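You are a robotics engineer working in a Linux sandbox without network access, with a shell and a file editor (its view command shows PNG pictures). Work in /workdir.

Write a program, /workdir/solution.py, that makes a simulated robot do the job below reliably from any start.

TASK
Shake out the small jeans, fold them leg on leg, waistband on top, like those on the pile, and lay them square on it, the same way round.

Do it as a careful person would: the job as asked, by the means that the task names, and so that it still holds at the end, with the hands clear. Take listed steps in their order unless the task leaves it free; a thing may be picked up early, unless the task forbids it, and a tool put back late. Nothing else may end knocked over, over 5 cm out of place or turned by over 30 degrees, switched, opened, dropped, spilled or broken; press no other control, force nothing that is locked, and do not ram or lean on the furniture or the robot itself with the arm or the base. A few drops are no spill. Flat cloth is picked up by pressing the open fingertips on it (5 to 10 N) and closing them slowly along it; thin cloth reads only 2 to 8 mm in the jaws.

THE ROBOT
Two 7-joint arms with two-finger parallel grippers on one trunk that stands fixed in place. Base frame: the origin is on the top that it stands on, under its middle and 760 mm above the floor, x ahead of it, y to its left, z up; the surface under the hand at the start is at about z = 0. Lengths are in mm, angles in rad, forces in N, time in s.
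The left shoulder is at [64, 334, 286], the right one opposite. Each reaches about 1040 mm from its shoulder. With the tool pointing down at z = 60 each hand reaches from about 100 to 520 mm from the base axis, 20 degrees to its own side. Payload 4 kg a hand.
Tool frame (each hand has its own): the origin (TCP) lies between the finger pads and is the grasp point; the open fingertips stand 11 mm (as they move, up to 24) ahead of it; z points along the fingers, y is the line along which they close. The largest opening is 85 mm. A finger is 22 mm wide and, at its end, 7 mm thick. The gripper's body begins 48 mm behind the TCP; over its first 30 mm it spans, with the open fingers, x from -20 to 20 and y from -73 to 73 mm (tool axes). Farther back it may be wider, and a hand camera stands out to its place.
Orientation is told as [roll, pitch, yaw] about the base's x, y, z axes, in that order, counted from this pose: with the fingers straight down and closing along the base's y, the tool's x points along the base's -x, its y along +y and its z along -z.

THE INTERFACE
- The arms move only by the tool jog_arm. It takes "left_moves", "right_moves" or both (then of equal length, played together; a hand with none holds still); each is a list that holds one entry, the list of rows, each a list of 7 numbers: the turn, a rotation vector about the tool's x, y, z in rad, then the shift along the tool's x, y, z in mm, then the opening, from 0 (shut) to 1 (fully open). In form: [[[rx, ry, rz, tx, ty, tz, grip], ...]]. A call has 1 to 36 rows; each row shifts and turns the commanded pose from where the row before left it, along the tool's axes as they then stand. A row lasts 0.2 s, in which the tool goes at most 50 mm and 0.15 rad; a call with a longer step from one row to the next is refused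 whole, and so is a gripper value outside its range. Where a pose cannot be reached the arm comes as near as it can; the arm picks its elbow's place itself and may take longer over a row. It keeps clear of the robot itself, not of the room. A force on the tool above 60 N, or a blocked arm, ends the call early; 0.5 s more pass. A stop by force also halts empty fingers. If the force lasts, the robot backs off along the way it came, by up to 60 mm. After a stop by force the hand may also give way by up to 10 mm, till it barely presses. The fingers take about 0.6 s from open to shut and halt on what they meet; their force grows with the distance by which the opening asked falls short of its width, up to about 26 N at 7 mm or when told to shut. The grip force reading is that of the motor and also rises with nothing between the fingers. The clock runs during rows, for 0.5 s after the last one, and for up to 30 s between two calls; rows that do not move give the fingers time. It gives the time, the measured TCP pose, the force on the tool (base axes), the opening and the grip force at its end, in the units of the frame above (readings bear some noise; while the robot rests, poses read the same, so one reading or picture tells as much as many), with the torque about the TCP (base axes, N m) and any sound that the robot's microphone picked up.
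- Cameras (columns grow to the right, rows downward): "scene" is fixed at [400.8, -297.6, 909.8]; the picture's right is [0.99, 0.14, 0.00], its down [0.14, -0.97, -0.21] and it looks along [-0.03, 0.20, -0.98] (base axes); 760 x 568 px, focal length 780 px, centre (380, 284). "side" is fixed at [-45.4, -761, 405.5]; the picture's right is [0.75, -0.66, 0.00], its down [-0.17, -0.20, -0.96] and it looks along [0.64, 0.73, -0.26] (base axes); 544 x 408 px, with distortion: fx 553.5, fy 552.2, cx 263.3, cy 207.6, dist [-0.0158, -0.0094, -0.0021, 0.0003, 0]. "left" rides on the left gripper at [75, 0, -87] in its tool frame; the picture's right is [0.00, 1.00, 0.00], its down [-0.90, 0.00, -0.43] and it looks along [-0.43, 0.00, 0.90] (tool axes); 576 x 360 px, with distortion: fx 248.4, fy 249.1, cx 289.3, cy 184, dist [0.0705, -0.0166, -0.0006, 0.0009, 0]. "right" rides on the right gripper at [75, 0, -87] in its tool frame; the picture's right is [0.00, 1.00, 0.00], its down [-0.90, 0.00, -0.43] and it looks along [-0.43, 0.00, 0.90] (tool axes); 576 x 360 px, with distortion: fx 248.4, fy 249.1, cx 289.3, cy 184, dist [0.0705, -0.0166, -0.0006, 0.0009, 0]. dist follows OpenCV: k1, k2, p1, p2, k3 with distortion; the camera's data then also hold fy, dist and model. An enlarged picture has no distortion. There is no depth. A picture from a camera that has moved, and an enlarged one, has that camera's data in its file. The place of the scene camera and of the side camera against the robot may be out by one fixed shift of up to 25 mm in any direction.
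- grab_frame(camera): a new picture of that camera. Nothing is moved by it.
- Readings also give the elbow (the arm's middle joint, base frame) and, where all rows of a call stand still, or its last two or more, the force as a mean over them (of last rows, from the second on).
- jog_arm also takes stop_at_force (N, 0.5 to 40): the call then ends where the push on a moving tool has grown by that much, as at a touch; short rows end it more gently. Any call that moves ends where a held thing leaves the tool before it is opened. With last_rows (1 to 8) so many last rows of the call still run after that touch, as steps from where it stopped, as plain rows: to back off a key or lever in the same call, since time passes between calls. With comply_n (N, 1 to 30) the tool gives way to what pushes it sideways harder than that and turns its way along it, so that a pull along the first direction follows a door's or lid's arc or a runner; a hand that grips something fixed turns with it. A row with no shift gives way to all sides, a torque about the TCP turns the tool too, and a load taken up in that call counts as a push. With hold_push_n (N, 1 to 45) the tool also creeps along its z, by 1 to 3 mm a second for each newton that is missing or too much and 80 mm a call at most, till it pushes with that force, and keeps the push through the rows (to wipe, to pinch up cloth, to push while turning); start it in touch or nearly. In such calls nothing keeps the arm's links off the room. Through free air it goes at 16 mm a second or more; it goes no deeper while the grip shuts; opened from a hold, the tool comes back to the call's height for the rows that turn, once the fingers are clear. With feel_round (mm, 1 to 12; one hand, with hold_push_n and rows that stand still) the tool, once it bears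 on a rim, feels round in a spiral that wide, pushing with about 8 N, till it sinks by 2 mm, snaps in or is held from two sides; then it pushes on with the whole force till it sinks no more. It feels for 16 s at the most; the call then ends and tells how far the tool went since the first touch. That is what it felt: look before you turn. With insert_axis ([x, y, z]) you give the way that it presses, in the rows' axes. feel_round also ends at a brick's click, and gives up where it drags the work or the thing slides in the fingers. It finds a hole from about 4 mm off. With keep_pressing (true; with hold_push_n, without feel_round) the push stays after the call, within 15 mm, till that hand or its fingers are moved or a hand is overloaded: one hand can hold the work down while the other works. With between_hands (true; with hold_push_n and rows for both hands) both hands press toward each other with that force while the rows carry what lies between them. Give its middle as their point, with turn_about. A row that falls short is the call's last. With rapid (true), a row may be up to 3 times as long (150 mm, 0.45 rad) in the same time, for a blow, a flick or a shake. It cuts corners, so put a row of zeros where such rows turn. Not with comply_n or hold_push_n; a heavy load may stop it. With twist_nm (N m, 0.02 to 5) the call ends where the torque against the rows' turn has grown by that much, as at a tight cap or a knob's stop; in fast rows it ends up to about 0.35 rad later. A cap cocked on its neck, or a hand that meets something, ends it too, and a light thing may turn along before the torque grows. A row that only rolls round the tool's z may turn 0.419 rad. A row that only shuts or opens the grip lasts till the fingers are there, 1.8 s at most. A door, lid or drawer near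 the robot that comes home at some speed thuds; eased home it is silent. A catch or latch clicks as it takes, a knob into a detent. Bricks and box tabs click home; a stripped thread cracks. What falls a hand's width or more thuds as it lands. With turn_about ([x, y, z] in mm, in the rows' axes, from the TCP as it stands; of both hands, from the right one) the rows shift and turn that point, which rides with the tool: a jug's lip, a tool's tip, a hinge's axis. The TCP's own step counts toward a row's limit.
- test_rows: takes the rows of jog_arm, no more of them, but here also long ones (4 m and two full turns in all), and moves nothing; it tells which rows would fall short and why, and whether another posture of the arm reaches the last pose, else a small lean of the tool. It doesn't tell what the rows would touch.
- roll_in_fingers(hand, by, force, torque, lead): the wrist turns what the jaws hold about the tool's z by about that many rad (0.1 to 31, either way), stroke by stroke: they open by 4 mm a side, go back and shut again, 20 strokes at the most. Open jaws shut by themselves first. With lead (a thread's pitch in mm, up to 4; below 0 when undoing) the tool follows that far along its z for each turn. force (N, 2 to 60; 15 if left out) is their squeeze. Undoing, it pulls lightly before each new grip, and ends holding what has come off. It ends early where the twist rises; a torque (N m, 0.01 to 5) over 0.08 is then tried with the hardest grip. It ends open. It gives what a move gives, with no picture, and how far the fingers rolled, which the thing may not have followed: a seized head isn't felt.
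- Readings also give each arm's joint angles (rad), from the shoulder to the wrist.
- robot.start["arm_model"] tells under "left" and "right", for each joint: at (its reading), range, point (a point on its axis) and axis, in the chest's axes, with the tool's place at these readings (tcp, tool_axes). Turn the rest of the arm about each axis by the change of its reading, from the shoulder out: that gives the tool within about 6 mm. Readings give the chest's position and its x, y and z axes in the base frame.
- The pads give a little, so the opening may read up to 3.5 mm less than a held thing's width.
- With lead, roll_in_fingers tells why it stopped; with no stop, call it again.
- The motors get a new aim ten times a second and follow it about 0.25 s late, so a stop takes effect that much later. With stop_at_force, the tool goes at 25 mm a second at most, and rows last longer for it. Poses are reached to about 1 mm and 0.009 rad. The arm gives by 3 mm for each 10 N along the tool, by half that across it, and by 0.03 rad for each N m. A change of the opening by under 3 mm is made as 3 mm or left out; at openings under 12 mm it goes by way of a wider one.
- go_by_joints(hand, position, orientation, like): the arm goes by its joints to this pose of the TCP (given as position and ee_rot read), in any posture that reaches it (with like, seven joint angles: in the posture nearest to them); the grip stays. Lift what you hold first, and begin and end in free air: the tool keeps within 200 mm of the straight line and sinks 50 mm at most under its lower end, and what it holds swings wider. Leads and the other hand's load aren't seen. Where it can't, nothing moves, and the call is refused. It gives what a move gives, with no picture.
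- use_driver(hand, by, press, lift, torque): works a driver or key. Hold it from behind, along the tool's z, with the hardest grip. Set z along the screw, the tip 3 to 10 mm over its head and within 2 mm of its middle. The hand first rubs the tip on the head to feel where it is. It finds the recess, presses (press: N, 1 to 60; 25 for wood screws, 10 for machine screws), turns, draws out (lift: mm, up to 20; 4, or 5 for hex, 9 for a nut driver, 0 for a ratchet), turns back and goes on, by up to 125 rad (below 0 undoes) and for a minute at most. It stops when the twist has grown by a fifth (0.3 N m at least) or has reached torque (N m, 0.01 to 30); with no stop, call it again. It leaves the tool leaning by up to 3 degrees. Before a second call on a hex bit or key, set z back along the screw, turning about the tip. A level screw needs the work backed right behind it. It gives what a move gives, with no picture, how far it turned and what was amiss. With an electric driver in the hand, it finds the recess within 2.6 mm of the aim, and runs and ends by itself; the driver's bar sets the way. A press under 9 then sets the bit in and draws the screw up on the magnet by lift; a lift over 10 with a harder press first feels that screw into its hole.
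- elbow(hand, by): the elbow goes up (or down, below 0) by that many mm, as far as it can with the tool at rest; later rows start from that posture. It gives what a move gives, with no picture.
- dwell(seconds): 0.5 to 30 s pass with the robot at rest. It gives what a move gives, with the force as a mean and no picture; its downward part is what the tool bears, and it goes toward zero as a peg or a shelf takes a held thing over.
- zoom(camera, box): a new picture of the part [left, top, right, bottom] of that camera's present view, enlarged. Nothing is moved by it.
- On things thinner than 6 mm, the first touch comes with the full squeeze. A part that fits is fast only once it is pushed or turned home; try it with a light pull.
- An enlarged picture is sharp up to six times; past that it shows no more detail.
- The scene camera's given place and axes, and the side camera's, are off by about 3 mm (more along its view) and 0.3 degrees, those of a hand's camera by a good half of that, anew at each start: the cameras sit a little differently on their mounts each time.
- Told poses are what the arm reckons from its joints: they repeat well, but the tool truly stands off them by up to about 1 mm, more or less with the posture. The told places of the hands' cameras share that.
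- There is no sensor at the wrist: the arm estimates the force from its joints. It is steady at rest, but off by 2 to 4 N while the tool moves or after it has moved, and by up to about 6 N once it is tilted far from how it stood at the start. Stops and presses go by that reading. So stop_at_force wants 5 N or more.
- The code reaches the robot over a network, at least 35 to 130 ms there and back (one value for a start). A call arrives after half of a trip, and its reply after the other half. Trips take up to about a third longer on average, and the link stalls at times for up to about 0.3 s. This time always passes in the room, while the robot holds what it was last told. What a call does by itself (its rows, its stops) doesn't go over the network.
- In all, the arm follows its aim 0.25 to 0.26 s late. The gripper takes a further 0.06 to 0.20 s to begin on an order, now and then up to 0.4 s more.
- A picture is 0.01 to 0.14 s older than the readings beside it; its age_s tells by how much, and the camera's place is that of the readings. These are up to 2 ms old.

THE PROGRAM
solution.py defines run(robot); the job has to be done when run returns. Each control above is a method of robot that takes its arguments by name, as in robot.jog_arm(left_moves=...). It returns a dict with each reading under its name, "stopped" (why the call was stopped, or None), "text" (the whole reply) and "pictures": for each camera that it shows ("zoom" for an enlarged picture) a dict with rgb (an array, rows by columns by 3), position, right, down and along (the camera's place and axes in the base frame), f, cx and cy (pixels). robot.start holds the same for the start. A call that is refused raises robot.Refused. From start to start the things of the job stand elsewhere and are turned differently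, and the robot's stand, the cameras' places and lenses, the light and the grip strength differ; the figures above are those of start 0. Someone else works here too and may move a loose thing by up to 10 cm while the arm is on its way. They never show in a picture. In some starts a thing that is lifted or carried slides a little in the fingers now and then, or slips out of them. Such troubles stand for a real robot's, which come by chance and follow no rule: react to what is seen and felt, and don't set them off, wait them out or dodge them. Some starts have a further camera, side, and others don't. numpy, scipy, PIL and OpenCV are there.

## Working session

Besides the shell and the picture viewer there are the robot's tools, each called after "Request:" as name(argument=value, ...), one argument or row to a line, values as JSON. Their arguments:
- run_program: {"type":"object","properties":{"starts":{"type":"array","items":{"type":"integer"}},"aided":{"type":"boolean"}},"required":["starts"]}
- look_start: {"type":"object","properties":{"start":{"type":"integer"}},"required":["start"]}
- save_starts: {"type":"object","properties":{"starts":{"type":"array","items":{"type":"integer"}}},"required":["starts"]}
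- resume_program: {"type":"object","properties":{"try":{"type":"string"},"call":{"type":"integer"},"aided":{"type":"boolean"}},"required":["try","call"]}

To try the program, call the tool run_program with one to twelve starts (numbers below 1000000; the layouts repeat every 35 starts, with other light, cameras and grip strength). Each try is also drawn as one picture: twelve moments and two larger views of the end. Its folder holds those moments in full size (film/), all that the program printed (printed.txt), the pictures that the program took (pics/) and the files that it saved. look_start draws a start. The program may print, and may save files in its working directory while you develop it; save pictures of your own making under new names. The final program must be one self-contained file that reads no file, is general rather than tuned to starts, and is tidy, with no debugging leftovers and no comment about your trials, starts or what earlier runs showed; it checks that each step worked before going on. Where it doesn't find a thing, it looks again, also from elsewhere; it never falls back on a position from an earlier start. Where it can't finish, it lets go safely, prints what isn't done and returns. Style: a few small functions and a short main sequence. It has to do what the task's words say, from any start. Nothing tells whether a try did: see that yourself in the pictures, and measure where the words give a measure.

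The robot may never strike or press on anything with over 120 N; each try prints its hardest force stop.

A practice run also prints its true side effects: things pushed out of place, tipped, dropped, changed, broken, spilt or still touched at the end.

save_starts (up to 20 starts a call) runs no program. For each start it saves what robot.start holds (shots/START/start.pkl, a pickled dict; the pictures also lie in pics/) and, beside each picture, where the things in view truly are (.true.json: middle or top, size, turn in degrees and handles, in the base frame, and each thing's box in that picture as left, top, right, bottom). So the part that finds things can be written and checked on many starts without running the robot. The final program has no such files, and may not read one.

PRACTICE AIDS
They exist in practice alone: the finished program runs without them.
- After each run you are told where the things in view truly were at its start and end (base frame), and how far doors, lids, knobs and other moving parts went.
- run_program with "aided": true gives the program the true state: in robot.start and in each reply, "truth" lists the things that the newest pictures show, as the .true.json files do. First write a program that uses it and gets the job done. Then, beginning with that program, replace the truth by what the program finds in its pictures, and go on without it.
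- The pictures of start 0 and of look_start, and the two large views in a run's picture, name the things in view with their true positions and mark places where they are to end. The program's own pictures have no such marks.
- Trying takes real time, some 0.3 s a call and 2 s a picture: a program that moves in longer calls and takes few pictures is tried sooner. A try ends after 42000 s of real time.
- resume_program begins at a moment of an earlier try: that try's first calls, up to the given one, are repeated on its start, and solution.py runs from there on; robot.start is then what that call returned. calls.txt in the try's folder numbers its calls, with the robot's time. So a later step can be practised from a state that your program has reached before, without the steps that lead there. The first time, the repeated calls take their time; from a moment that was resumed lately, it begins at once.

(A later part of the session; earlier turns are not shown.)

```bash
cd /workdir; for r in 020_start1115 020_start1086 020_start1093; do echo == $r; cat keep/$r/log.txt | cut -c1-220; done; python3 /tmp/m4.py 'open_waist.scan|shake_out' 020_start1115 020_start1086 020_start1093
```

```text
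== 020_start1115
variant 4 {}
#1 [7.7/6] park.swing s0 l:[393,330,450] w85.3 F[2,-1,2] L[10,0] Y-0 E[28,339,705] q[0.1,-0.1,0.1,1.5,0.0,1.6,-0.0] r:[415,-471,283] w85.3 F[0,0,-1] L[0,0] Y-180 E[172,-290,690] q[0.4,0.3,1.0,1.7,-0.2,1.3,-2.5] 
#2 [15.6/12] park.swing s0 l:[394,330,450] w85.3 F[2,-1,2] L[10,0] Y-0 E[28,339,705] q[0.1,-0.1,0.1,1.5,0.0,1.6,-0.0] r:[394,-330,450] w85.3 F[0,1,1] L[10,0] Y0 E[28,-336,705] q[0.0,-0.1,0.0,1.5,0.0,1.6,0.0] 
#3 pic left find_pile.find_pile
    T {'centre': [659,-317,27],'corners': [[533,-372,8],[670,-502,8],[744,-216,46],[666,-136,9]],'top_z': 106,'own_corners': [[629,-470,19],[706,-387,24],[748,-265,10],[656,-339,6]],'lies_open': 0.26,'neck': [665,-276,2]
   = pile_in Pile(centre=([477.04,121.30]),along=([0.99,0.01]),half=([130.52,106.07]))
#4 [18.2/15] find_pile.find_pile.swing s0 l:[471,121,359] w85.3 F[0,0,2] L[10,0] Y-0 E[147,287,695] q[0.5,0.2,-0.0,1.4,0.1,1.4,-0.5] r:[394,-330,450] w85.3 F[0,1,1] L[10,0] Y-0 E[28,-336,705] q[0.0,-0.1,0.0,1.5,0.0,1.6,0
#5 pic left find_pile.find_pile
   = pile_in Pile(centre=([474.99,116.99]),along=([1.,0.]),half=([128.99,96.99]))
mode retry
#6 [20.9/18] open_waist.find_loose_end.scan.look_along.swing s0 l:[379,-133,450] w85.3 F[2,0,0] L[10,-6] Y0 E[151,135,648] q[1.2,0.5,0.4,0.7,-0.1,1.8,-0.9] r:[394,-330,450] w85.3 F[0,1,1] L[10,0] Y-0 E[28,-336,705] q[0.0
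#7 [24.4/21] open_waist.find_loose_end.scan.look_along.swing s0 l:[379,-133,450] w85.3 F[2,0,0] L[10,-6] Y0 E[151,136,648] q[1.2,0.5,0.4,0.7,-0.1,1.8,-0.9] r:[378,-623,450] w85.3 F[0,1,2] L[10,0] Y-0 E[99,-413,696] q[-1.
#8 pic left open_waist.find_loose_end.scan.look_along
#9 pic right open_waist.find_loose_end.scan.look_along
#10 [26.4/24] open_waist.find_loose_end.scan.look_along.swing s0 l:[578,-133,449] w85.3 F[1,-1,1] L[33,-6] Y-0 E[186,102,616] q[1.1,0.7,0.6,0.6,-0.1,1.4,-0.7] r:[379,-623,450] w85.3 F[0,1,2] L[10,0] Y-0 E[99,-413,697] q[
#11 [28.9/26] open_waist.find_loose_end.scan.look_along.swing s0 l:[578,-133,450] w85.3 F[1,-1,1] L[33,-6] Y-0 E[185,102,617] q[1.1,0.7,0.6,0.6,-0.1,1.4,-0.7] r:[578,-622,450] w85.3 F[0,1,2] L[16,-6] Y0 E[246,-426,651] q
#12 pic left open_waist.find_loose_end.scan.look_along
#13 pic right open_waist.find_loose_end.scan.look_along
   = loose_end (([698.,-490.]),([-0.21,0.97]))
#14 [32.6/31] open_waist.find_loose_end.swing s0 l:[393,330,450] w85.3 F[3,-2,1] L[10,0] Y0 E[26,336,705] q[0.0,-0.1,0.0,1.5,-0.0,1.6,-0.0] r:[578,-623,450] w85.3 F[0,1,2] L[16,-6] Y0 E[246,-426,651] q[-0.4,0.5,0.2,0.7,-
#15 pic left open_waist.find_loose_end
#16 [34.3/33] open_waist.pinch.touch.move s0 l:[394,330,450] w85.3 F[2,-1,0] L[10,0] Y0 E[27,336,705] q[0.0,-0.1,0.0,1.5,0.0,1.6,-0.0] r:[695,-467,116] w60.5 F[0,1,3] L[0,0] Y-14 E[404,-376,523] q[-0.1,1.0,0.2,0.9,-0.2,1
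#17 [35.5/44] open_waist.pinch.touch.move s0 l:[394,330,450] w85.3 F[2,-2,0] L[10,0] Y0 E[27,336,705] q[0.0,-0.1,0.0,1.5,0.0,1.6,-0.0] r:[692,-466,11] w60.5 F[0,1,2] L[0,0] Y-14 E[427,-376,486] q[-0.1,1.1,0.2,1.0,-0.2,1.
#18 [36.9/80] open_waist.pinch.touch.rest s0 l:[394,330,450] w85.3 F[2,-2,0] L[10,0] Y0 E[27,336,705] q[0.0,-0.1,0.0,1.5,0.0,1.6,-0.0] r:[692,-465,9] w60.9 F[-1,1,7] L[0,0] Y-14 E[427,-376,486] q[-0.1,1.1,0.2,1.0,-0.2,1.
#19 [40.1/188] open_waist.pinch s0 l:[394,330,450] w85.3 F[2,-1,0] L[10,0] Y0 E[27,336,705] q[0.0,-0.1,0.0,1.5,0.0,1.6,-0.0] r:[693,-465,14] w8.8 F[-1,1,7] L[0,0] Y-14 E[426,-376,488] q[-0.1,1.1,0.2,1.0,-0.2,1.1,0.1] 
#20 [41.0/217] open_waist.move s0 l:[394,330,450] w85.3 F[2,-1,0] L[10,0] Y0 E[27,336,705] q[0.0,-0.1,0.0,1.5,0.0,1.6,-0.0] r:[692,-465,45] w8.5 F[0,2,2] L[0,0] Y-14 E[416,-375,506] q[-0.1,1.0,0.3,1.0,-0.2,1.1,0.1] 
#21 [45.8/367] open_waist.trail.trail.move s1 l:[394,400,450] w85.3 F[2,-2,0] L[10,0] Y-0 E[34,333,706] q[-0.1,-0.1,0.2,1.4,-0.0,1.6,0.2] r:[417,38,1065] w7.5 F[0,-1,-5] L[75,78] Y46 E[84,-334,706] q[0.1,0.1,-0.8,0.6,0.2
#22 [47.0/404] open_waist.trail.trail.rest s0 l:[394,399,450] w85.3 F[2,-2,0] L[10,0] Y-0 E[34,333,706] q[-0.1,-0.1,0.2,1.4,-0.0,1.6,0.2] r:[416,39,1065] w7.5 F[-3,0,-6] L[75,78] Y46 E[82,-335,706] q[0.1,0.1,-0.8,0.6,0.2
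#23 [54.2/620] open_waist.trail.trail.move s6 l:[424,-142,449] w85.3 F[0,-1,0] L[11,-11] Y0 E[218,171,642] q[0.8,0.6,-0.3,0.6,0.2,1.7,-1.0] r:[412,-443,829] w7.1 F[-1,0,-1] L[56,-42] Y0 E[-18,-232,688] q[-0.9,-0.3,-0.6,0
#24 pic left open_waist.trail.trail.find_tail
    T {'centre': [422,-405,350],'corners': [[344,-183,6],[327,-480,432],[542,-419,143],[442,-163,10]],'top_z': 850,'own_corners': [[365,-472,798],[436,-165,5],[394,-432,143],[352,-456,235]],'lies_open': 0.19,'neck': [411
   = find_tail {'left':(([391.89,-169.22]),([0.19,-0.98]))}
#25 pic left open_waist.find_tail
    T {'centre': [423,-406,350],'corners': [[344,-183,6],[331,-484,431],[547,-415,153],[442,-163,10]],'top_z': 850,'own_corners': [[365,-472,798],[436,-165,5],[395,-433,143],[355,-459,234]],'lies_open': 0.19,'neck': [412
   = find_tail {'left':(([391.82,-168.80]),([0.19,-0.98]))}
#26 [56.1/684] open_waist.pinch.touch.move s3 l:[413,-292,115] w50.0 F[2,-1,1] L[21,4] Y11 E[206,-18,471] q[1.2,1.1,-0.1,0.6,0.4,1.3,-1.5] r:[412,-443,829] w7.1 F[0,0,0] L[56,-42] Y0 E[-18,-232,688] q[-0.9,-0.3,-0.6,0.8,
#27 [57.9/740] open_waist.pinch.touch.move s3 l:[417,-291,7] w50.0 F[2,-1,3] L[21,4] Y11 E[214,-34,431] q[1.2,1.2,-0.1,0.7,0.5,1.2,-1.6] r:[412,-443,829] w7.1 F[0,0,0] L[56,-42] Y0 E[-18,-232,688] q[-0.9,-0.3,-0.6,0.8,0.
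#28 [59.3/783] open_waist.pinch.touch.rest s0 l:[418,-291,6] w50.3 F[1,-1,8] L[21,4] Y11 E[215,-34,429] q[1.2,1.2,-0.1,0.7,0.5,1.2,-1.6] r:[412,-443,829] w7.1 F[0,0,0] L[56,-42] Y0 E[-18,-232,688] q[-0.9,-0.3,-0.6,0.8,0.
#29 [63.0/912] open_waist.pinch s0 l:[419,-292,9] w4.4 F[2,0,9] L[21,4] Y11 E[214,-34,430] q[1.2,1.2,-0.1,0.7,0.5,1.2,-1.6] r:[412,-443,829] w7.1 F[0,0,0] L[56,-42] Y0 E[-18,-232,688] q[-0.9,-0.3,-0.6,0.8,0.2,1.4,0.4] 
#30 [63.9/939] open_waist.move s2 l:[419,-289,40] w4.1 F[0,0,1] L[21,4] Y11 E[212,-27,447] q[1.2,1.2,-0.1,0.7,0.5,1.2,-1.6] r:[412,-443,829] w7.1 F[0,0,0] L[56,-42] Y0 E[-18,-232,688] q[-0.9,-0.3,-0.6,0.8,0.2,1.4,0.4] 
#31 [66.0/1011] open_waist.move s0 l:[419,-230,210] w4.1 F[1,-1,2] L[21,4] Y11 E[198,41,559] q[1.1,0.9,-0.1,0.8,0.4,1.4,-1.5] r:[540,-254,771] w7.1 F[-2,0,0] L[62,-27] Y-0 E[34,-178,678] q[-1.5,-0.4,-1.3,0.8,0.1,1.3,-0.0
#32 [69.2/1132] open_waist.shake_and_lay.move s0 l:[531,12,650] w4.1 F[-1,-3,-3] L[35,-61] Y25 E[69,335,707] q[0.0,0.0,-0.1,1.4,-1.0,1.0,-0.4] r:[270,12,722] w6.8 F[-2,0,-2] L[20,43] Y-0 E[-13,-288,698] q[-0.6,-0.2,-0.8,
#33 [76.4/1350] open_waist.shake_and_lay.sway s0 l:[529,11,650] w4.1 F[0,-2,-1] L[35,-61] Y26 E[67,336,707] q[-0.0,0.0,-0.2,1.4,-1.0,1.0,-0.4] r:[270,12,720] w6.8 F[-1,1,-1] L[20,43] Y0 E[21,-351,704] q[0.4,-0.1,-0.3,0.8
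#34 [80.9/1505] open_waist.shake_and_lay.flick s0 l:[530,12,651] w4.1 F[-2,-2,-3] L[35,-61] Y26 E[67,336,707] q[-0.0,0.0,-0.2,1.4,-1.1,1.0,-0.4] r:[270,13,721] w6.8 F[-2,1,-2] L[20,43] Y0 E[24,-353,704] q[0.4,-0.1,-0.3,0
#35 [82.8/1577] open_waist.shake_and_lay.move s0 l:[529,-42,464] w4.1 F[0,-1,-1] L[37,-69] Y26 E[126,334,701] q[0.0,0.2,-0.3,2.0,-1.8,0.8,0.6] r:[269,-44,535] w6.8 F[0,1,-2] L[-3,42] Y-0 E[-2,-365,701] q[0.4,-0.2,0.1,1.5
#36 [83.9/1623] open_waist.shake_and_lay.rest s0 l:[530,-42,465] w4.1 F[0,-1,-1] L[37,-69] Y26 E[125,334,701] q[0.0,0.2,-0.3,2.0,-1.8,0.8,0.6] r:[269,-44,535] w6.8 F[0,1,-2] L[-3,42] Y-0 E[-1,-365,701] q[0.4,-0.2,0.1,1.5
#37 [86.5/1718] open_waist.shake_and_lay.move s0 l:[530,-43,598] w4.1 F[-2,-2,-3] L[38,-72] Y26 E[80,335,706] q[0.0,0.1,-0.2,1.7,-1.5,0.8,0.2] r:[270,-44,669] w6.8 F[-1,1,-4] L[0,49] Y0 E[23,-353,704] q[0.4,-0.1,0.2,1.0,
#38 [89.4/1828] open_waist.shake_and_lay.move s10 l:[529,-310,402] w4.1 F[-2,-1,-1] L[20,-40] Y4 E[218,136,624] q[0.9,0.6,0.1,0.9,-0.3,0.9,-0.8] r:[270,-307,410] w6.5 F[1,1,0] L[-5,9] Y-0 E[-13,-356,699] q[0.3,-0.2,0.3,1
#39 [92.2/1954] open_waist.shake_and_lay.move s1 l:[532,-467,17] w4.1 F[-2,-1,7] L[23,-37] Y0 E[258,-28,385] q[1.1,1.3,0.2,0.7,-0.2,0.4,-0.9] r:[270,-470,15] w6.5 F[0,0,7] L[-9,2] Y0 E[282,-382,640] q[-0.2,0.6,0.4,2.3,-0
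#40 [93.5/2027] open_waist.release s0 l:[532,-471,17] w52.0 F[0,-4,6] L[23,-37] Y0 E[257,-29,380] q[1.1,1.3,0.2,0.6,-0.2,0.4,-0.9] r:[270,-469,10] w50.3 F[1,1,2] L[-9,2] Y0 E[283,-388,638] q[-0.2,0.6,0.4,2.3,-0.4,0.4,0.9
#41 [94.7/2054] open_waist.release.lift_clear.move s0 l:[535,-472,114] w84.7 F[-1,-2,-1] L[22,-38] Y0 E[253,-17,424] q[1.1,1.2,0.2,0.6,-0.2,0.6,-0.9] r:[269,-468,112] w84.7 F[0,0,1] L[-9,2] Y0 E[182,-342,688] q[-0.0,0.3,
#42 [98.9/2065] open_waist.scan.look_along.swing s0 l:[379,-133,450] w84.7 F[2,-2,0] L[11,-6] Y-0 E[152,139,649] q[1.1,0.5,0.3,0.7,-0.1,1.8,-0.9] r:[271,-468,122] w84.7 F[1,0,2] L[-9,2] Y0 E[184,-342,688] q[-0.0,0.3,0.6,
#43 [102.5/2068] open_waist.scan.look_along.swing s0 l:[379,-133,450] w84.7 F[2,-2,0] L[10,-6] Y-0 E[152,139,649] q[1.1,0.5,0.3,0.7,-0.1,1.8,-0.9] r:[379,-623,450] w84.7 F[-1,0,2] L[10,0] Y0 E[100,-411,697] q[-1.0,0.2,-0
#44 pic left open_waist.scan.look_along
    T {'centre': [386,-368,16],'corners': [[236,-285,12],[221,-513,17],[582,-503,30],[530,-149,14]],'top_z': 55,'own_corners': [[218,-509,11],[601,-384,22],[530,-149,14],[359,-225,1]],'lies_open': 0.43,'neck': [398,-145,
#45 pic right open_waist.scan.look_along
   opened [np.True_]
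>>> Trailing again: the waistband does not lie open
#46 pic left open_waist.find_far_leg.scan.look_along
#47 pic right open_waist.find_far_leg.scan.look_along
   = find_far_leg {'right':(([554.23,-438.07]),([0.,1.]))}
#48 [105.4/2073] open_waist.pinch.touch.move s0 l:[379,-133,450] w84.7 F[2,-1,1] L[10,-6] Y-0 E[152,139,649] q[1.1,0.5,0.3,0.7,-0.1,1.8,-0.9] r:[555,-440,117] w60.5 F[0,2,1] L[0,0] Y-0 E[296,-439,617] q[-0.4,0.7,-0.3,1.5
#49 [106.6/2080] open_waist.pinch.touch.move s0 l:[379,-133,450] w84.7 F[2,-1,1] L[10,-6] Y-0 E[152,139,649] q[1.1,0.5,0.3,0.7,-0.1,1.8,-0.9] r:[555,-437,11] w60.9 F[-1,0,4] L[0,0] Y-0 E[345,-447,573] q[-0.4,0.8,-0.3,1.6
#50 [108.0/2102] open_waist.pinch.touch.rest s0 l:[379,-133,450] w84.7 F[2,-1,0] L[10,-6] Y-0 E[152,139,649] q[1.1,0.5,0.3,0.7,-0.1,1.8,-0.9] r:[555,-438,9] w60.9 F[0,1,7] L[0,0] Y-0 E[345,-448,573] q[-0.4,0.8,-0.3,1.6,0
#51 [111.3/2175] open_waist.pinch s0 l:[379,-133,450] w84.7 F[2,-1,1] L[10,-6] Y-0 E[152,139,649] q[1.1,0.5,0.3,0.7,-0.1,1.8,-0.9] r:[556,-439,18] w13.3 F[1,1,7] L[0,0] Y-0 E[340,-446,578] q[-0.4,0.8,-0.3,1.6,0.3,0.7,-0.
#52 [112.9/2207] open_waist.move s0 l:[379,-133,450] w84.7 F[2,-1,1] L[10,-6] Y-0 E[152,139,649] q[1.1,0.5,0.3,0.7,-0.1,1.8,-0.9] r:[555,-437,50] w12.9 F[0,1,0] L[0,0] Y-0 E[322,-442,596] q[-0.4,0.7,-0.3,1.6,0.2,0.8,0.0]
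#53 [116.8/2305] open_waist.trail.trail.move s0 l:[393,400,451] w84.7 F[1,-1,0] L[10,-1] Y-0 E[32,364,704] q[0.7,-0.1,0.9,1.4,0.0,1.6,0.2] r:[412,39,964] w11.6 F[-3,0,-4] L[60,67] Y46 E[28,-254,699] q[-1.3,-0.2,-1.2,0.6,
#54 [118.0/2328] open_waist.trail.trail.rest s0 l:[393,400,451] w84.7 F[1,-1,-1] L[10,-1] Y-0 E[32,364,704] q[0.7,-0.1,0.9,1.4,0.0,1.6,0.2] r:[412,38,964] w11.6 F[-2,0,-5] L[60,67] Y46 E[27,-254,699] q[-1.3,-0.2,-1.2,0.6
#55 [123.9/2442] open_waist.trail.trail.move s5 l:[425,-142,448] w84.7 F[0,0,2] L[12,-10] Y0 E[170,138,644] q[1.1,0.5,0.4,0.7,-0.2,1.7,-0.8] r:[409,-441,730] w10.9 F[-2,1,0] L[43,-28] Y-0 E[35,-196,684] q[-1.4,-0.3,-0.6,
#56 pic left open_waist.trail.trail.find_tail
    T {'centre': [384,-431,406],'corners': [[276,-412,100],[456,-483,306],[508,-406,351],[329,-286,9]],'top_z': 771,'own_corners': [[399,-324,4],[446,-398,726],[501,-399,352],[383,-373,254]],'lies_open': 0.13,'neck': [44
#57 [127.1/2508] open_waist.trail.trail.move s1 l:[395,401,449] w84.7 F[0,-1,-1] L[11,-2] Y-0 E[31,367,704] q[0.7,-0.1,0.9,1.5,0.0,1.6,0.2] r:[411,34,765] w10.5 F[-2,1,-2] L[54,43] Y46 E[-55,-175,660] q[-1.0,-0.5,-0.7,1.
#58 [129.1/2549] open_waist.trail.trail.rest s0 l:[395,401,449] w84.7 F[0,-1,0] L[11,-2] Y-0 E[31,367,704] q[0.7,-0.1,0.9,1.5,0.0,1.6,0.2] r:[410,35,766] w10.5 F[-2,1,-4] L[54,43] Y47 E[-56,-175,659] q[-1.0,-0.5,-0.7,1.1
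#59 [133.6/2631] open_waist.trail.trail.move s0 l:[427,-143,449] w84.7 F[0,-2,0] L[12,-10] Y0 E[168,136,643] q[1.1,0.6,0.4,0.7,-0.2,1.7,-0.8] r:[410,-441,527] w9.9 F[-1,2,-1] L[24,-34] Y0 E[57,-94,634] q[-1.6,-0.6,-0.8,1
#60 pic left open_waist.trail.trail.find_tail
    T {'centre': [406,-383,235],'corners': [[319,-473,61],[402,-525,95],[472,-123,21],[409,-65,6]],'top_z': 562,'own_corners': [[403,-70,8],[449,-403,511],[479,-433,137],[331,-469,49]],'lies_open': 0.24,'neck': [385,-376
   = find_tail {'left':(([422.32,-72.92]),([0.12,-0.99]))}
#61 pic left open_waist.find_tail
    T {'centre': [407,-383,235],'corners': [[326,-472,59],[409,-522,95],[472,-123,21],[409,-65,6]],'top_z': 562,'own_corners': [[402,-70,8],[449,-403,511],[477,-436,136],[339,-467,47]],'lies_open': 0.24,'neck': [388,-374
   = find_tail {'left':(([427.44,-79.09]),([0.09,-0.99]))}
#62 [135.3/2660] open_waist.pinch.touch.move s1 l:[440,-206,118] w50.0 F[0,-1,3] L[0,-1] Y5 E[234,23,516] q[1.1,1.0,0.3,0.9,-0.3,1.3,-0.9] r:[410,-441,527] w9.9 F[0,1,0] L[24,-34] Y0 E[57,-94,634] q[-1.6,-0.6,-0.8,1.5,-0
#63 [136.5/2679] open_waist.pinch.touch.move s1 l:[438,-201,5] w50.3 F[1,0,6] L[0,0] Y5 E[244,3,475] q[1.1,1.1,0.3,1.0,-0.3,1.1,-0.9] r:[410,-441,527] w9.9 F[0,1,0] L[24,-34] Y0 E[57,-94,635] q[-1.6,-0.6,-0.8,1.5,-0.3,1.
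#64 [137.9/2704] open_waist.pinch.touch.rest s0 l:[438,-202,5] w50.0 F[1,0,6] L[0,0] Y5 E[244,3,475] q[1.1,1.1,0.3,1.0,-0.3,1.1,-0.9] r:[410,-441,527] w9.9 F[0,1,0] L[24,-34] Y0 E[57,-94,635] q[-1.6,-0.6,-0.8,1.5,-0.3,1.
#65 [146.2/2872] open_waist.pinch s0 l:[439,-202,7] w7.1 F[1,0,7] L[0,-1] Y5 E[245,5,479] q[1.1,1.1,0.3,1.0,-0.3,1.1,-0.9] r:[410,-441,527] w9.9 F[0,1,0] L[24,-34] Y0 E[57,-94,635] q[-1.6,-0.6,-0.8,1.5,-0.3,1.4,0.7] 
#66 [148.3/2946] open_waist.move s1 l:[437,-203,40] w4.1 F[1,1,0] L[0,0] Y5 E[239,11,493] q[1.1,1.1,0.3,0.9,-0.3,1.2,-0.9] r:[410,-441,527] w9.9 F[0,1,0] L[24,-34] Y0 E[57,-94,635] q[-1.6,-0.6,-0.8,1.5,-0.3,1.4,0.7] 
#67 [150.4/3011] open_waist.move s0 l:[438,-141,210] w4.1 F[1,-1,0] L[0,0] Y5 E[216,78,585] q[1.0,0.8,0.3,1.0,-0.2,1.4,-0.8] r:[541,-251,719] w9.2 F[-1,0,0] L[50,-17] Y-0 E[110,-151,663] q[-1.9,-0.4,-1.1,0.6,-0.6,1.6,0.2
#68 [153.0/3101] open_waist.shake_and_lay.move s0 l:[530,13,649] w4.1 F[0,-2,0] L[29,-60] Y26 E[92,318,705] q[0.5,0.1,0.5,1.3,-1.0,1.2,-0.5] r:[269,12,671] w8.5 F[-1,1,-3] L[15,42] Y0 E[-28,-215,681] q[-1.0,-0.3,-0.8,1.0
#69 [158.2/3216] open_waist.shake_and_lay.sway s0 l:[530,13,649] w3.7 F[1,-3,-1] L[29,-60] Y26 E[92,319,705] q[0.5,0.1,0.5,1.3,-1.0,1.2,-0.5] r:[271,10,670] w8.5 F[-1,0,-3] L[15,42] Y-0 E[-17,-322,699] q[-0.2,-0.2,-0.6,1
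#70 [162.2/3298] open_waist.shake_and_lay.flick s0 l:[530,13,649] w3.7 F[-2,-3,-1] L[29,-60] Y26 E[93,332,705] q[0.1,0.1,-0.0,1.3,-1.0,1.2,-0.5] r:[270,12,671] w8.2 F[-1,2,-3] L[15,42] Y0 E[-17,-321,699] q[-0.2,-0.2,-0.6
#71 [164.7/3346] open_waist.shake_and_lay.move s0 l:[530,-42,465] w3.7 F[0,-2,-2] L[33,-68] Y26 E[127,327,701] q[0.1,0.2,-0.1,1.9,-1.7,0.8,0.5] r:[270,-43,485] w8.2 F[-2,1,-3] L[-5,43] Y0 E[-14,-323,700] q[-0.2,-0.2,-0.3
< truncated lines 92-587 >
...0.1,1.6,-0.4] r:[269,-283,120] w85.2 F[1,0,0] L[-11,11] Y-0 E[174,-248,683] q[-2.6,-0.3,-
#77 [199.2/3462] open_waist.scan.look_along.swing s0 l:[379,215,450] w84.8 F[1,0,-1] L[10,0] Y-0 E[41,343,706] q[0.3,-0.1,-0.1,1.4,0.1,1.6,-0.4] r:[379,-274,450] w85.2 F[0,1,0] L[10,0] Y0 E[19,-335,705] q[0.0,-0.1,-0.2,1
#78 pic left open_waist.scan.look_along
    T {'centre': [378,-97,11],'corners': [[212,138,2],[186,-327,21],[589,-275,15],[420,239,17]],'top_z': 52,'own_corners': [[581,-158,17],[324,-241,15],[204,112,1],[419,237,9]],'lies_open': 0.66,'neck': [304,197,6]}
#79 pic right open_waist.scan.look_along
   opened [np.True_,np.True_]
>>> Trailing again: the waistband does not lie open
#80 pic left open_waist.find_far_leg.scan.look_along
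#81 pic right open_waist.find_far_leg.scan.look_along
   = find_far_leg {'right':(([545.57,-227.62]),([0.,1.]))}
#82 [202.1/3468] open_waist.pinch.touch.move s0 l:[379,215,450] w84.8 F[1,0,-1] L[10,0] Y-0 E[41,343,706] q[0.3,-0.1,-0.1,1.4,0.1,1.6,-0.4] r:[546,-231,117] w60.4 F[1,1,-1] L[0,0] Y-0 E[305,-301,627] q[0.1,0.6,-0.1,1.6,0
#83 [203.3/3473] open_waist.pinch.touch.move s0 l:[379,215,450] w84.8 F[1,0,-1] L[10,0] Y-0 E[40,343,706] q[0.3,-0.1,-0.1,1.4,0.1,1.6,-0.4] r:[545,-228,10] w60.8 F[0,0,0] L[0,0] Y-0 E[356,-287,582] q[0.2,0.8,-0.1,1.7,0.1
#84 [204.7/3494] open_waist.pinch.touch.rest s0 l:[379,215,450] w84.8 F[1,0,-2] L[10,0] Y-0 E[41,343,706] q[0.3,-0.1,-0.1,1.4,0.1,1.6,-0.4] r:[546,-227,5] w61.2 F[-1,0,7] L[0,0] Y-0 E[358,-287,580] q[0.2,0.8,-0.1,1.7,0.1
#85 [208.3/3554] open_waist.pinch s0 l:[379,215,450] w84.8 F[1,0,-1] L[10,0] Y-0 E[41,343,706] q[0.3,-0.1,-0.1,1.4,0.1,1.6,-0.4] r:[547,-227,13] w10.3 F[2,0,7] L[0,0] Y0 E[354,-287,584] q[0.2,0.8,-0.1,1.7,0.1,0.7,-0.3] 
#86 [209.1/3567] open_waist.move s0 l:[379,215,450] w84.8 F[1,0,-1] L[10,0] Y-0 E[41,343,706] q[0.3,-0.1,-0.1,1.4,0.1,1.6,-0.4] r:[545,-228,43] w10.0 F[1,0,-2] L[0,0] Y0 E[335,-292,602] q[0.2,0.7,-0.1,1.7,0.1,0.8,-0.3] 
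#87 [213.2/3625] open_waist.trail.trail.move s0 l:[393,400,450] w84.8 F[0,-1,-2] L[11,0] Y0 E[32,338,706] q[0.1,-0.1,0.3,1.4,-0.0,1.6,0.2] r:[413,62,964] w8.8 F[1,0,-2] L[60,68] Y48 E[77,-335,706] q[0.1,0.0,-0.8,0.6,0.1,
#88 [214.3/3640] open_waist.trail.trail.rest s0 l:[393,400,450] w84.8 F[0,-1,-2] L[11,0] Y0 E[32,338,706] q[0.1,-0.1,0.3,1.4,-0.0,1.6,0.2] r:[412,61,964] w8.8 F[1,0,-2] L[60,68] Y48 E[76,-335,706] q[0.1,0.0,-0.8,0.6,0.1,
#89 [220.5/3719] open_waist.trail.trail.move s5 l:[425,-119,452] w84.8 F[1,0,-1] L[15,-5] Y0 E[203,163,645] q[0.9,0.6,-0.3,0.6,0.3,1.7,-1.0] r:[410,-419,727] w7.9 F[2,1,-6] L[44,-26] Y0 E[-12,-268,696] q[-0.8,-0.2,-0.5,0
#90 pic left open_waist.trail.trail.find_tail
    T {'centre': [405,-373,331],'corners': [[318,-454,164],[430,-465,210],[497,-126,9],[406,-95,19]],'top_z': 765,'own_corners': [[455,-390,706],[407,-95,11],[431,-379,132],[479,-371,227]],'lies_open': 0.23,'neck': [428,
   = find_tail {'left':(([447.03,-108.51]),([-0.26,-0.96]))}
#91 pic left open_waist.find_tail
    T {'centre': [406,-374,331],'corners': [[331,-464,162],[443,-464,213],[497,-126,9],[406,-95,19]],'top_z': 765,'own_corners': [[454,-390,706],[407,-95,11],[434,-379,133],[471,-370,227]],'lies_open': 0.23,'neck': [433,
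   = find_tail {'left':(([447.89,-109.34]),([-0.27,-0.96]))}
#92 [222.3/3744] open_waist.pinch.touch.move s1 l:[415,-231,117] w49.9 F[0,0,3] L[0,0] Y-16 E[286,49,503] q[0.9,1.0,-0.3,0.8,0.3,1.4,-0.8] r:[410,-418,728] w7.9 F[1,1,-6] L[44,-26] Y0 E[-12,-268,696] q[-0.8,-0.2,-0.5,0.9
#93 [223.5/3761] open_waist.pinch.touch.move s1 l:[413,-227,3] w49.9 F[1,-2,3] L[0,0] Y-16 E[300,34,465] q[0.9,1.1,-0.3,0.9,0.3,1.1,-0.9] r:[410,-418,727] w7.9 F[2,1,-6] L[44,-26] Y0 E[-12,-268,696] q[-0.8,-0.2,-0.5,0.9,
#94 [224.9/3780] open_waist.pinch.touch.rest s0 l:[414,-228,3] w49.9 F[0,1,7] L[0,0] Y-16 E[300,34,466] q[0.9,1.1,-0.3,0.9,0.3,1.1,-0.9] r:[410,-418,727] w7.9 F[1,1,-6] L[44,-26] Y0 E[-12,-268,696] q[-0.8,-0.2,-0.5,0.9,0
#95 [232.7/3893] open_waist.pinch s0 l:[414,-229,6] w8.4 F[1,-1,7] L[0,0] Y-16 E[299,35,468] q[0.9,1.1,-0.3,0.9,0.3,1.1,-0.9] r:[410,-418,727] w7.9 F[2,1,-6] L[44,-26] Y0 E[-12,-268,696] q[-0.8,-0.2,-0.5,0.9,0.1,1.6,0.3]
#96 [234.2/3916] open_waist.move s1 l:[414,-229,37] w7.6 F[0,2,1] L[0,0] Y-16 E[294,41,482] q[0.9,1.1,-0.3,0.9,0.3,1.2,-0.8] r:[410,-418,727] w7.9 F[2,1,-6] L[44,-26] Y0 E[-12,-268,696] q[-0.8,-0.2,-0.5,0.9,0.1,1.6,0.3] 
#97 [237.0/3962] open_waist.move s0 l:[413,-169,207] w7.6 F[1,0,-1] L[0,0] Y-16 E[269,108,576] q[0.8,0.8,-0.3,0.9,0.2,1.4,-0.8] r:[540,-231,721] w7.9 F[1,2,-5] L[55,-17] Y-0 E[47,-221,692] q[-1.6,-0.2,-1.6,0.8,0.2,1.4,-0
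#98 [241.2/4025] open_waist.shake_and_lay.move s0 l:[529,358,651] w5.2 F[0,1,-4] L[38,-65] Y26 E[147,415,689] q[-0.7,0.3,0.1,1.1,-1.4,1.9,0.0] r:[271,360,673] w7.9 F[2,0,-1] L[15,58] Y-0 E[51,-128,655] q[-1.6,-0.5,-2.2,0
#99 [247.5/4119] open_waist.shake_and_lay.sway s0 l:[528,359,652] w5.2 F[2,-2,-2] L[38,-65] Y26 E[149,414,689] q[-0.7,0.3,0.1,1.1,-1.4,1.9,0.0] r:[270,360,672] w7.9 F[1,0,0] L[15,58] Y-0 E[47,-127,654] q[-1.6,-0.5,-2.1,0
#100 [251.6/4189] open_waist.shake_and_lay.flick s0 l:[527,360,653] w5.2 F[-1,1,-3] L[38,-66] Y26 E[149,416,688] q[-0.7,0.3,0.1,1.1,-1.4,1.9,0.0] r:[270,361,672] w7.6 F[2,0,-1] L[15,59] Y-0 E[44,-125,653] q[-1.6,-0.5,-2.
#101 [253.3/4214] open_waist.shake_and_lay.move s0 l:[531,305,464] w4.8 F[-1,-1,-2] L[39,-72] Y26 E[172,424,680] q[-0.7,0.4,0.1,1.8,-1.3,1.7,0.6] r:[270,304,486] w7.6 F[1,-1,1] L[10,60] Y0 E[21,-221,691] q[-1.4,-0.3,-2.2
#102 [254.5/4229] open_waist.shake_and_lay.rest s0 l:[531,305,465] w4.8 F[-1,-1,-3] L[39,-72] Y26 E[171,423,681] q[-0.7,0.4,0.1,1.8,-1.3,1.7,0.6] r:[270,305,485] w7.6 F[1,-1,1] L[10,60] Y0 E[20,-219,690] q[-1.4,-0.3,-2.2
#103 [256.5/4255] open_waist.shake_and_lay.move s0 l:[530,305,600] w4.8 F[0,0,-5] L[40,-74] Y26 E[138,399,693] q[-0.7,0.2,0.0,1.5,-1.4,1.8,0.3] r:[270,304,619] w7.6 F[1,-1,-1] L[7,61] Y0 E[28,-202,686] q[-1.4,-0.3,-2.1,1
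#104 [260.3/4310] open_waist.shake_and_lay.move s0 l:[528,-41,276] w4.8 F[0,-1,-1] L[17,-35] Y4 E[203,299,681] q[0.3,0.4,-0.3,1.7,-0.5,0.6,-0.2] r:[270,-41,279] w7.6 F[1,-1,0] L[-10,27] Y0 E[53,-269,702] q[-1.7,-0.1,-2.0
#105 [263.6/4359] open_waist.shake_and_lay.move s0 l:[529,-284,11] w4.8 F[1,1,-1] L[6,-12] Y-0 E[303,17,426] q[0.9,1.2,0.1,0.6,-0.2,1.1,-0.8] r:[270,-285,13] w7.9 F[1,1,6] L[-11,11] Y0 E[301,-174,594] q[-2.6,-0.7,-2.2,2.
#106 [265.5/4388] open_waist.shake_and_lay.raise_elbow s0 l:[530,-284,12] w4.8 F[2,2,0] L[6,-12] Y-0 E[304,17,426] q[0.9,1.2,0.1,0.6,-0.2,1.1,-0.8] r:[269,-284,13] w7.9 F[0,0,6] L[-12,11] Y0 E[288,-282,637] q[-3.0,-0.6,-
#107 [266.8/4407] open_waist.release s0 l:[530,-285,9] w49.9 F[2,-1,1] L[6,-12] Y-0 E[304,16,424] q[0.9,1.2,0.1,0.6,-0.2,1.1,-0.8] r:[269,-285,8] w50.4 F[0,0,3] L[-12,11] Y0 E[293,-278,633] q[-3.0,-0.6,-2.8,2.4,-0.7,0.5,
#108 [268.0/4419] open_waist.release.lift_clear.move s0 l:[531,-286,110] w85.2 F[0,2,-1] L[8,-14] Y-0 E[291,34,476] q[0.9,1.1,0.1,0.6,-0.1,1.2,-0.8] r:[268,-282,111] w85.2 F[1,-1,0] L[-12,11] Y-0 E[175,-245,682] q[-2.6,-
#109 [272.5/4423] open_waist.scan.look_along.swing s0 l:[379,215,450] w85.2 F[1,0,0] L[10,0] Y-0 E[40,343,706] q[0.3,-0.1,-0.1,1.4,0.1,1.6,-0.4] r:[270,-284,121] w85.2 F[1,-1,0] L[-12,11] Y0 E[175,-245,682] q[-2.6,-0.3,-
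#110 [280.1/4428] open_waist.scan.look_along.swing s0 l:[379,215,450] w85.2 F[1,1,0] L[10,0] Y-0 E[40,343,706] q[0.3,-0.1,-0.1,1.4,0.1,1.6,-0.4] r:[379,-275,450] w85.2 F[0,1,-1] L[10,0] Y0 E[19,-335,705] q[-0.0,-0.1,-0.2
#111 pic left open_waist.scan.look_along
    T {'centre': [358,-112,15],'corners': [[266,138,14],[197,-333,20],[588,-281,16],[415,204,14]],'top_z': 57,'own_corners': [[302,-229,5],[490,-154,33],[415,204,14],[278,63,1]],'lies_open': 0.52,'neck': [290,166,8]}
#112 pic right open_waist.scan.look_along
   opened [np.True_,np.True_,np.False_]
>>> Trailing again: the waistband does not lie open
#113 pic left open_waist.find_far_leg.scan.look_along
#114 pic right open_waist.find_far_leg.scan.look_along
   = find_far_leg {'right':(([546.27,-231.96]),([0.,1.]))}
#115 [282.3/4432] open_waist.pinch.touch.move s0 l:[379,215,450] w85.2 F[1,1,0] L[10,0] Y-0 E[40,343,706] q[0.3,-0.1,-0.1,1.4,0.1,1.6,-0.4] r:[546,-231,116] w60.0 F[1,0,-1] L[0,0] Y-0 E[305,-302,627] q[0.1,0.6,-0.1,1.6,0
#116 [283.5/4436] open_waist.pinch.touch.move s0 l:[379,215,450] w85.2 F[1,1,0] L[10,0] Y-0 E[40,343,706] q[0.3,-0.1,-0.1,1.4,0.1,1.6,-0.4] r:[547,-232,11] w60.0 F[1,0,0] L[0,0] Y-0 E[356,-292,582] q[0.1,0.8,-0.1,1.7,0.1
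#117 [284.9/4449] open_waist.pinch.touch.rest s0 l:[379,215,450] w85.2 F[1,1,0] L[10,0] Y-0 E[40,343,706] q[0.3,-0.1,-0.1,1.4,0.1,1.6,-0.4] r:[547,-232,8] w60.4 F[0,1,6] L[0,0] Y-0 E[358,-294,581] q[0.1,0.8,-0.1,1.7,0.1,
#118 [293.5/4553] open_waist.pinch s0 l:[379,215,450] w85.2 F[1,1,0] L[10,0] Y-0 E[40,343,706] q[0.3,-0.1,-0.1,1.4,0.1,1.6,-0.4] r:[548,-231,13] w7.9 F[0,1,7] L[0,0] Y0 E[355,-293,583] q[0.1,0.8,-0.1,1.7,0.1,0.7,-0.3] 
#119 [294.3/4562] open_waist.move s0 l:[379,215,450] w85.2 F[1,1,0] L[10,0] Y-0 E[40,343,706] q[0.3,-0.1,-0.1,1.4,0.1,1.6,-0.4] r:[546,-232,44] w6.8 F[1,1,-2] L[0,0] Y-0 E[335,-297,602] q[0.1,0.7,-0.1,1.7,0.1,0.8,-0.3] 
#120 [298.5/4602] open_waist.trail.trail.move s0 l:[393,400,450] w85.2 F[-1,0,1] L[10,0] Y0 E[33,338,706] q[0.1,-0.1,0.3,1.4,-0.0,1.6,0.2] r:[411,59,965] w5.5 F[1,0,-2] L[60,68] Y48 E[72,-336,706] q[0.1,0.0,-0.8,0.6,0.1,
#121 [299.8/4612] open_waist.trail.trail.rest s0 l:[393,400,451] w85.2 F[-1,1,1] L[10,0] Y0 E[33,338,706] q[0.1,-0.1,0.3,1.4,-0.0,1.6,0.2] r:[411,59,965] w5.5 F[1,0,-2] L[60,68] Y48 E[71,-337,706] q[0.1,0.0,-0.8,0.6,0.0,
#122 [305.9/4676] open_waist.trail.trail.move s5 l:[425,-119,450] w85.2 F[0,2,-2] L[15,-5] Y0 E[203,164,645] q[0.9,0.6,-0.3,0.7,0.3,1.7,-1.0] r:[413,-420,731] w5.5 F[1,0,-6] L[44,-26] Y0 E[-10,-266,696] q[-0.8,-0.2,-0.5,
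#123 pic left open_waist.trail.trail.find_tail
    T {'centre': [422,-353,268],'corners': [[322,-418,78],[473,-433,714],[502,-54,6],[425,-56,10]],'top_z': 753,'own_corners': [[495,-55,3],[410,-379,656],[514,-359,131],[331,-405,62]],'lies_open': 0.24,'neck': [429,-348
   = find_tail {'left':(([462.02,-51.62]),([-0.19,-0.98]))}
#124 pic left open_waist.find_tail
    T {'centre': [422,-354,268],'corners': [[425,-56,10],[346,-459,92],[520,-395,156],[502,-54,6]],'top_z': 753,'own_corners': [[495,-55,3],[411,-379,656],[518,-372,131],[331,-402,61]],'lies_open': 0.24,'neck': [429,-347
   = find_tail {'left':(([462.99,-51.81]),([-0.19,-0.98]))}
#125 [307.7/4694] open_waist.pinch.touch.move s0 l:[440,-174,117] w50.4 F[0,1,3] L[0,0] Y-11 E[298,90,536] q[0.8,0.9,-0.3,1.0,0.2,1.2,-0.9] r:[413,-420,731] w5.5 F[0,0,-6] L[44,-26] Y0 E[-10,-266,696] q[-0.8,-0.2,-0.5,0.
#126 [309.7/4712] open_waist.pinch.touch.move s0 l:[438,-174,3] w50.4 F[-2,3,2] L[0,0] Y-11 E[315,68,494] q[0.8,1.1,-0.3,1.1,0.3,1.0,-0.9] r:[413,-420,731] w5.5 F[1,0,-6] L[44,-26] Y0 E[-10,-266,696] q[-0.8,-0.2,-0.5,0.9
#127 [311.1/4726] open_waist.pinch.touch.rest s0 l:[438,-174,3] w50.4 F[-2,4,7] L[0,0] Y-11 E[315,68,494] q[0.8,1.1,-0.3,1.1,0.3,1.0,-0.9] r:[413,-420,731] w5.5 F[1,0,-6] L[44,-26] Y0 E[-10,-266,696] q[-0.8,-0.2,-0.5,0.9
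#128 [314.1/4758] open_waist.pinch s0 l:[437,-174,7] w7.6 F[2,1,8] L[0,0] Y-11 E[314,69,497] q[0.8,1.0,-0.3,1.1,0.3,1.0,-0.9] r:[413,-420,731] w5.5 F[1,0,-6] L[44,-26] Y0 E[-10,-266,696] q[-0.8,-0.2,-0.5,0.9,0.1,1.6,0.3]
#129 [314.9/4768] open_waist.move s0 l:[437,-173,41] w7.2 F[1,2,-1] L[0,0] Y-11 E[307,78,515] q[0.8,1.0,-0.3,1.1,0.2,1.1,-0.9] r:[413,-420,731] w5.5 F[1,0,-6] L[44,-26] Y0 E[-10,-266,696] q[-0.8,-0.2,-0.5,0.9,0.1,1.6,0.3
#130 [316.9/4791] open_waist.move s0 l:[437,-115,213] w6.8 F[-1,2,-1] L[0,0] Y-11 E[272,147,600] q[0.7,0.7,-0.3,1.0,0.2,1.4,-0.8] r:[541,-231,720] w5.5 F[1,1,-5] L[55,-17] Y-0 E[46,-216,691] q[-1.6,-0.3,-1.6,0.8,0.1,1.4,
#131 [320.2/4826] open_waist.shake_and_lay.move s0 l:[528,360,650] w6.8 F[2,-1,-4] L[37,-64] Y26 E[136,429,688] q[-0.9,0.3,-0.1,1.1,-1.3,1.8,-0.0] r:[269,359,669] w5.5 F[1,-1,1] L[16,58] Y0 E[41,-126,654] q[-1.6,-0.5,-2.
#132 [326.8/4881] open_waist.shake_and_lay.sway s0 l:[530,358,650] w5.5 F[0,1,-4] L[37,-64] Y26 E[137,428,688] q[-0.9,0.3,-0.1,1.1,-1.3,1.8,-0.0] r:[269,358,670] w5.5 F[2,-2,0] L[16,58] Y0 E[40,-125,653] q[-1.5,-0.5,-2.1
#133 [330.8/4913] open_waist.shake_and_lay.flick s0 l:[530,359,651] w6.0 F[0,0,-3] L[37,-64] Y26 E[138,428,687] q[-0.9,0.3,-0.1,1.1,-1.3,1.8,-0.0] r:[269,359,668] w5.2 F[2,-2,0] L[16,58] Y0 E[38,-125,653] q[-1.5,-0.5,-2.
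#134 [333.3/4932] open_waist.shake_and_lay.move s0 l:[531,307,465] w5.5 F[0,0,-4] L[39,-71] Y26 E[155,437,682] q[-0.8,0.3,-0.1,1.8,-1.3,1.6,0.6] r:[268,305,486] w5.2 F[2,0,0] L[10,59] Y-0 E[12,-215,688] q[-1.3,-0.3,-2.1,
#135 [335.3/4947] open_waist.shake_and_lay.rest s0 l:[531,307,465] w5.5 F[0,0,-4] L[39,-71] Y26 E[155,437,682] q[-0.8,0.3,-0.1,1.8,-1.3,1.6,0.6] r:[269,304,486] w5.2 F[2,1,0] L[10,59] Y-0 E[12,-215,688] q[-1.3,-0.3,-2.1,
#136 [337.2/4963] open_waist.shake_and_lay.move s0 l:[530,305,600] w5.5 F[2,-1,0] L[39,-74] Y26 E[129,412,693] q[-0.8,0.3,-0.1,1.5,-1.4,1.7,0.2] r:[270,304,619] w5.2 F[2,0,0] L[7,61] Y0 E[26,-200,685] q[-1.4,-0.3,-2.1,1.
#137 [340.4/4990] open_waist.shake_and_lay.move s0 l:[531,-42,277] w5.5 F[1,1,-2] L[17,-35] Y4 E[210,309,679] q[0.2,0.4,-0.4,1.7,-0.4,0.6,-0.3] r:[269,-42,280] w5.2 F[0,0,0] L[-10,27] Y-0 E[51,-268,702] q[-1.6,-0.1,-1.9,
#138 [342.9/5011] open_waist.shake_and_lay.move s0 l:[528,-283,11] w6.0 F[2,2,2] L[6,-11] Y-0 E[309,21,426] q[0.9,1.2,0.0,0.6,-0.1,1.1,-0.9] r:[270,-283,12] w5.5 F[1,1,2] L[-11,11] Y0 E[300,-170,592] q[-2.6,-0.7,-2.2,2.4
#139 [344.8/5028] open_waist.shake_and_lay.raise_elbow s0 l:[528,-283,12] w6.0 F[1,2,1] L[6,-12] Y-0 E[309,22,427] q[0.9,1.2,0.0,0.6,-0.1,1.1,-0.9] r:[270,-284,12] w5.5 F[0,1,1] L[-11,11] Y0 E[287,-279,637] q[-3.0,-0.6,-
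#140 [346.1/5039] open_waist.release s0 l:[529,-285,9] w49.9 F[1,1,2] L[6,-11] Y-0 E[309,20,424] q[0.9,1.2,0.0,0.6,-0.1,1.1,-0.9] r:[270,-283,9] w49.9 F[1,0,-1] L[-11,11] Y0 E[291,-275,634] q[-3.0,-0.6,-2.7,2.4,-0.8,0.5,
#141 [348.1/5046] open_waist.release.lift_clear.move s0 l:[531,-286,109] w85.2 F[1,2,0] L[8,-14] Y-0 E[296,39,477] q[0.9,1.1,0.0,0.6,-0.1,1.1,-0.9] r:[269,-282,112] w84.8 F[1,0,-1] L[-12,11] Y0 E[174,-247,683] q[-2.6,-0.
#142 [352.6/5049] open_waist.scan.look_along.swing s0 l:[379,214,449] w85.2 F[-1,2,3] L[10,0] Y-0 E[41,343,706] q[0.4,-0.1,-0.0,1.4,0.1,1.6,-0.4] r:[271,-284,121] w84.8 F[1,0,-1] L[-12,11] Y0 E[174,-247,683] q[-2.6,-0.3,
#143 [360.2/5054] open_waist.scan.look_along.swing s0 l:[379,214,449] w85.2 F[-1,2,2] L[10,0] Y-0 E[41,343,706] q[0.4,-0.1,-0.0,1.4,0.1,1.6,-0.4] r:[379,-275,450] w85.2 F[1,0,-1] L[10,0] Y0 E[20,-338,705] q[0.1,-0.1,-0.1
#144 pic left open_waist.scan.look_along
    T {'centre': [405,-56,10],'corners': [[207,-274,18],[579,-286,18],[535,254,16],[283,263,12]],'top_z': 58,'own_corners': [[566,-162,10],[234,-200,42],[284,263,3],[535,254,16]],'lies_open': 0.63,'neck': [412,265,6]}
#145 pic right open_waist.scan.look_along
   opened [np.True_,np.True_,np.False_,np.True_]
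>>> time up
```

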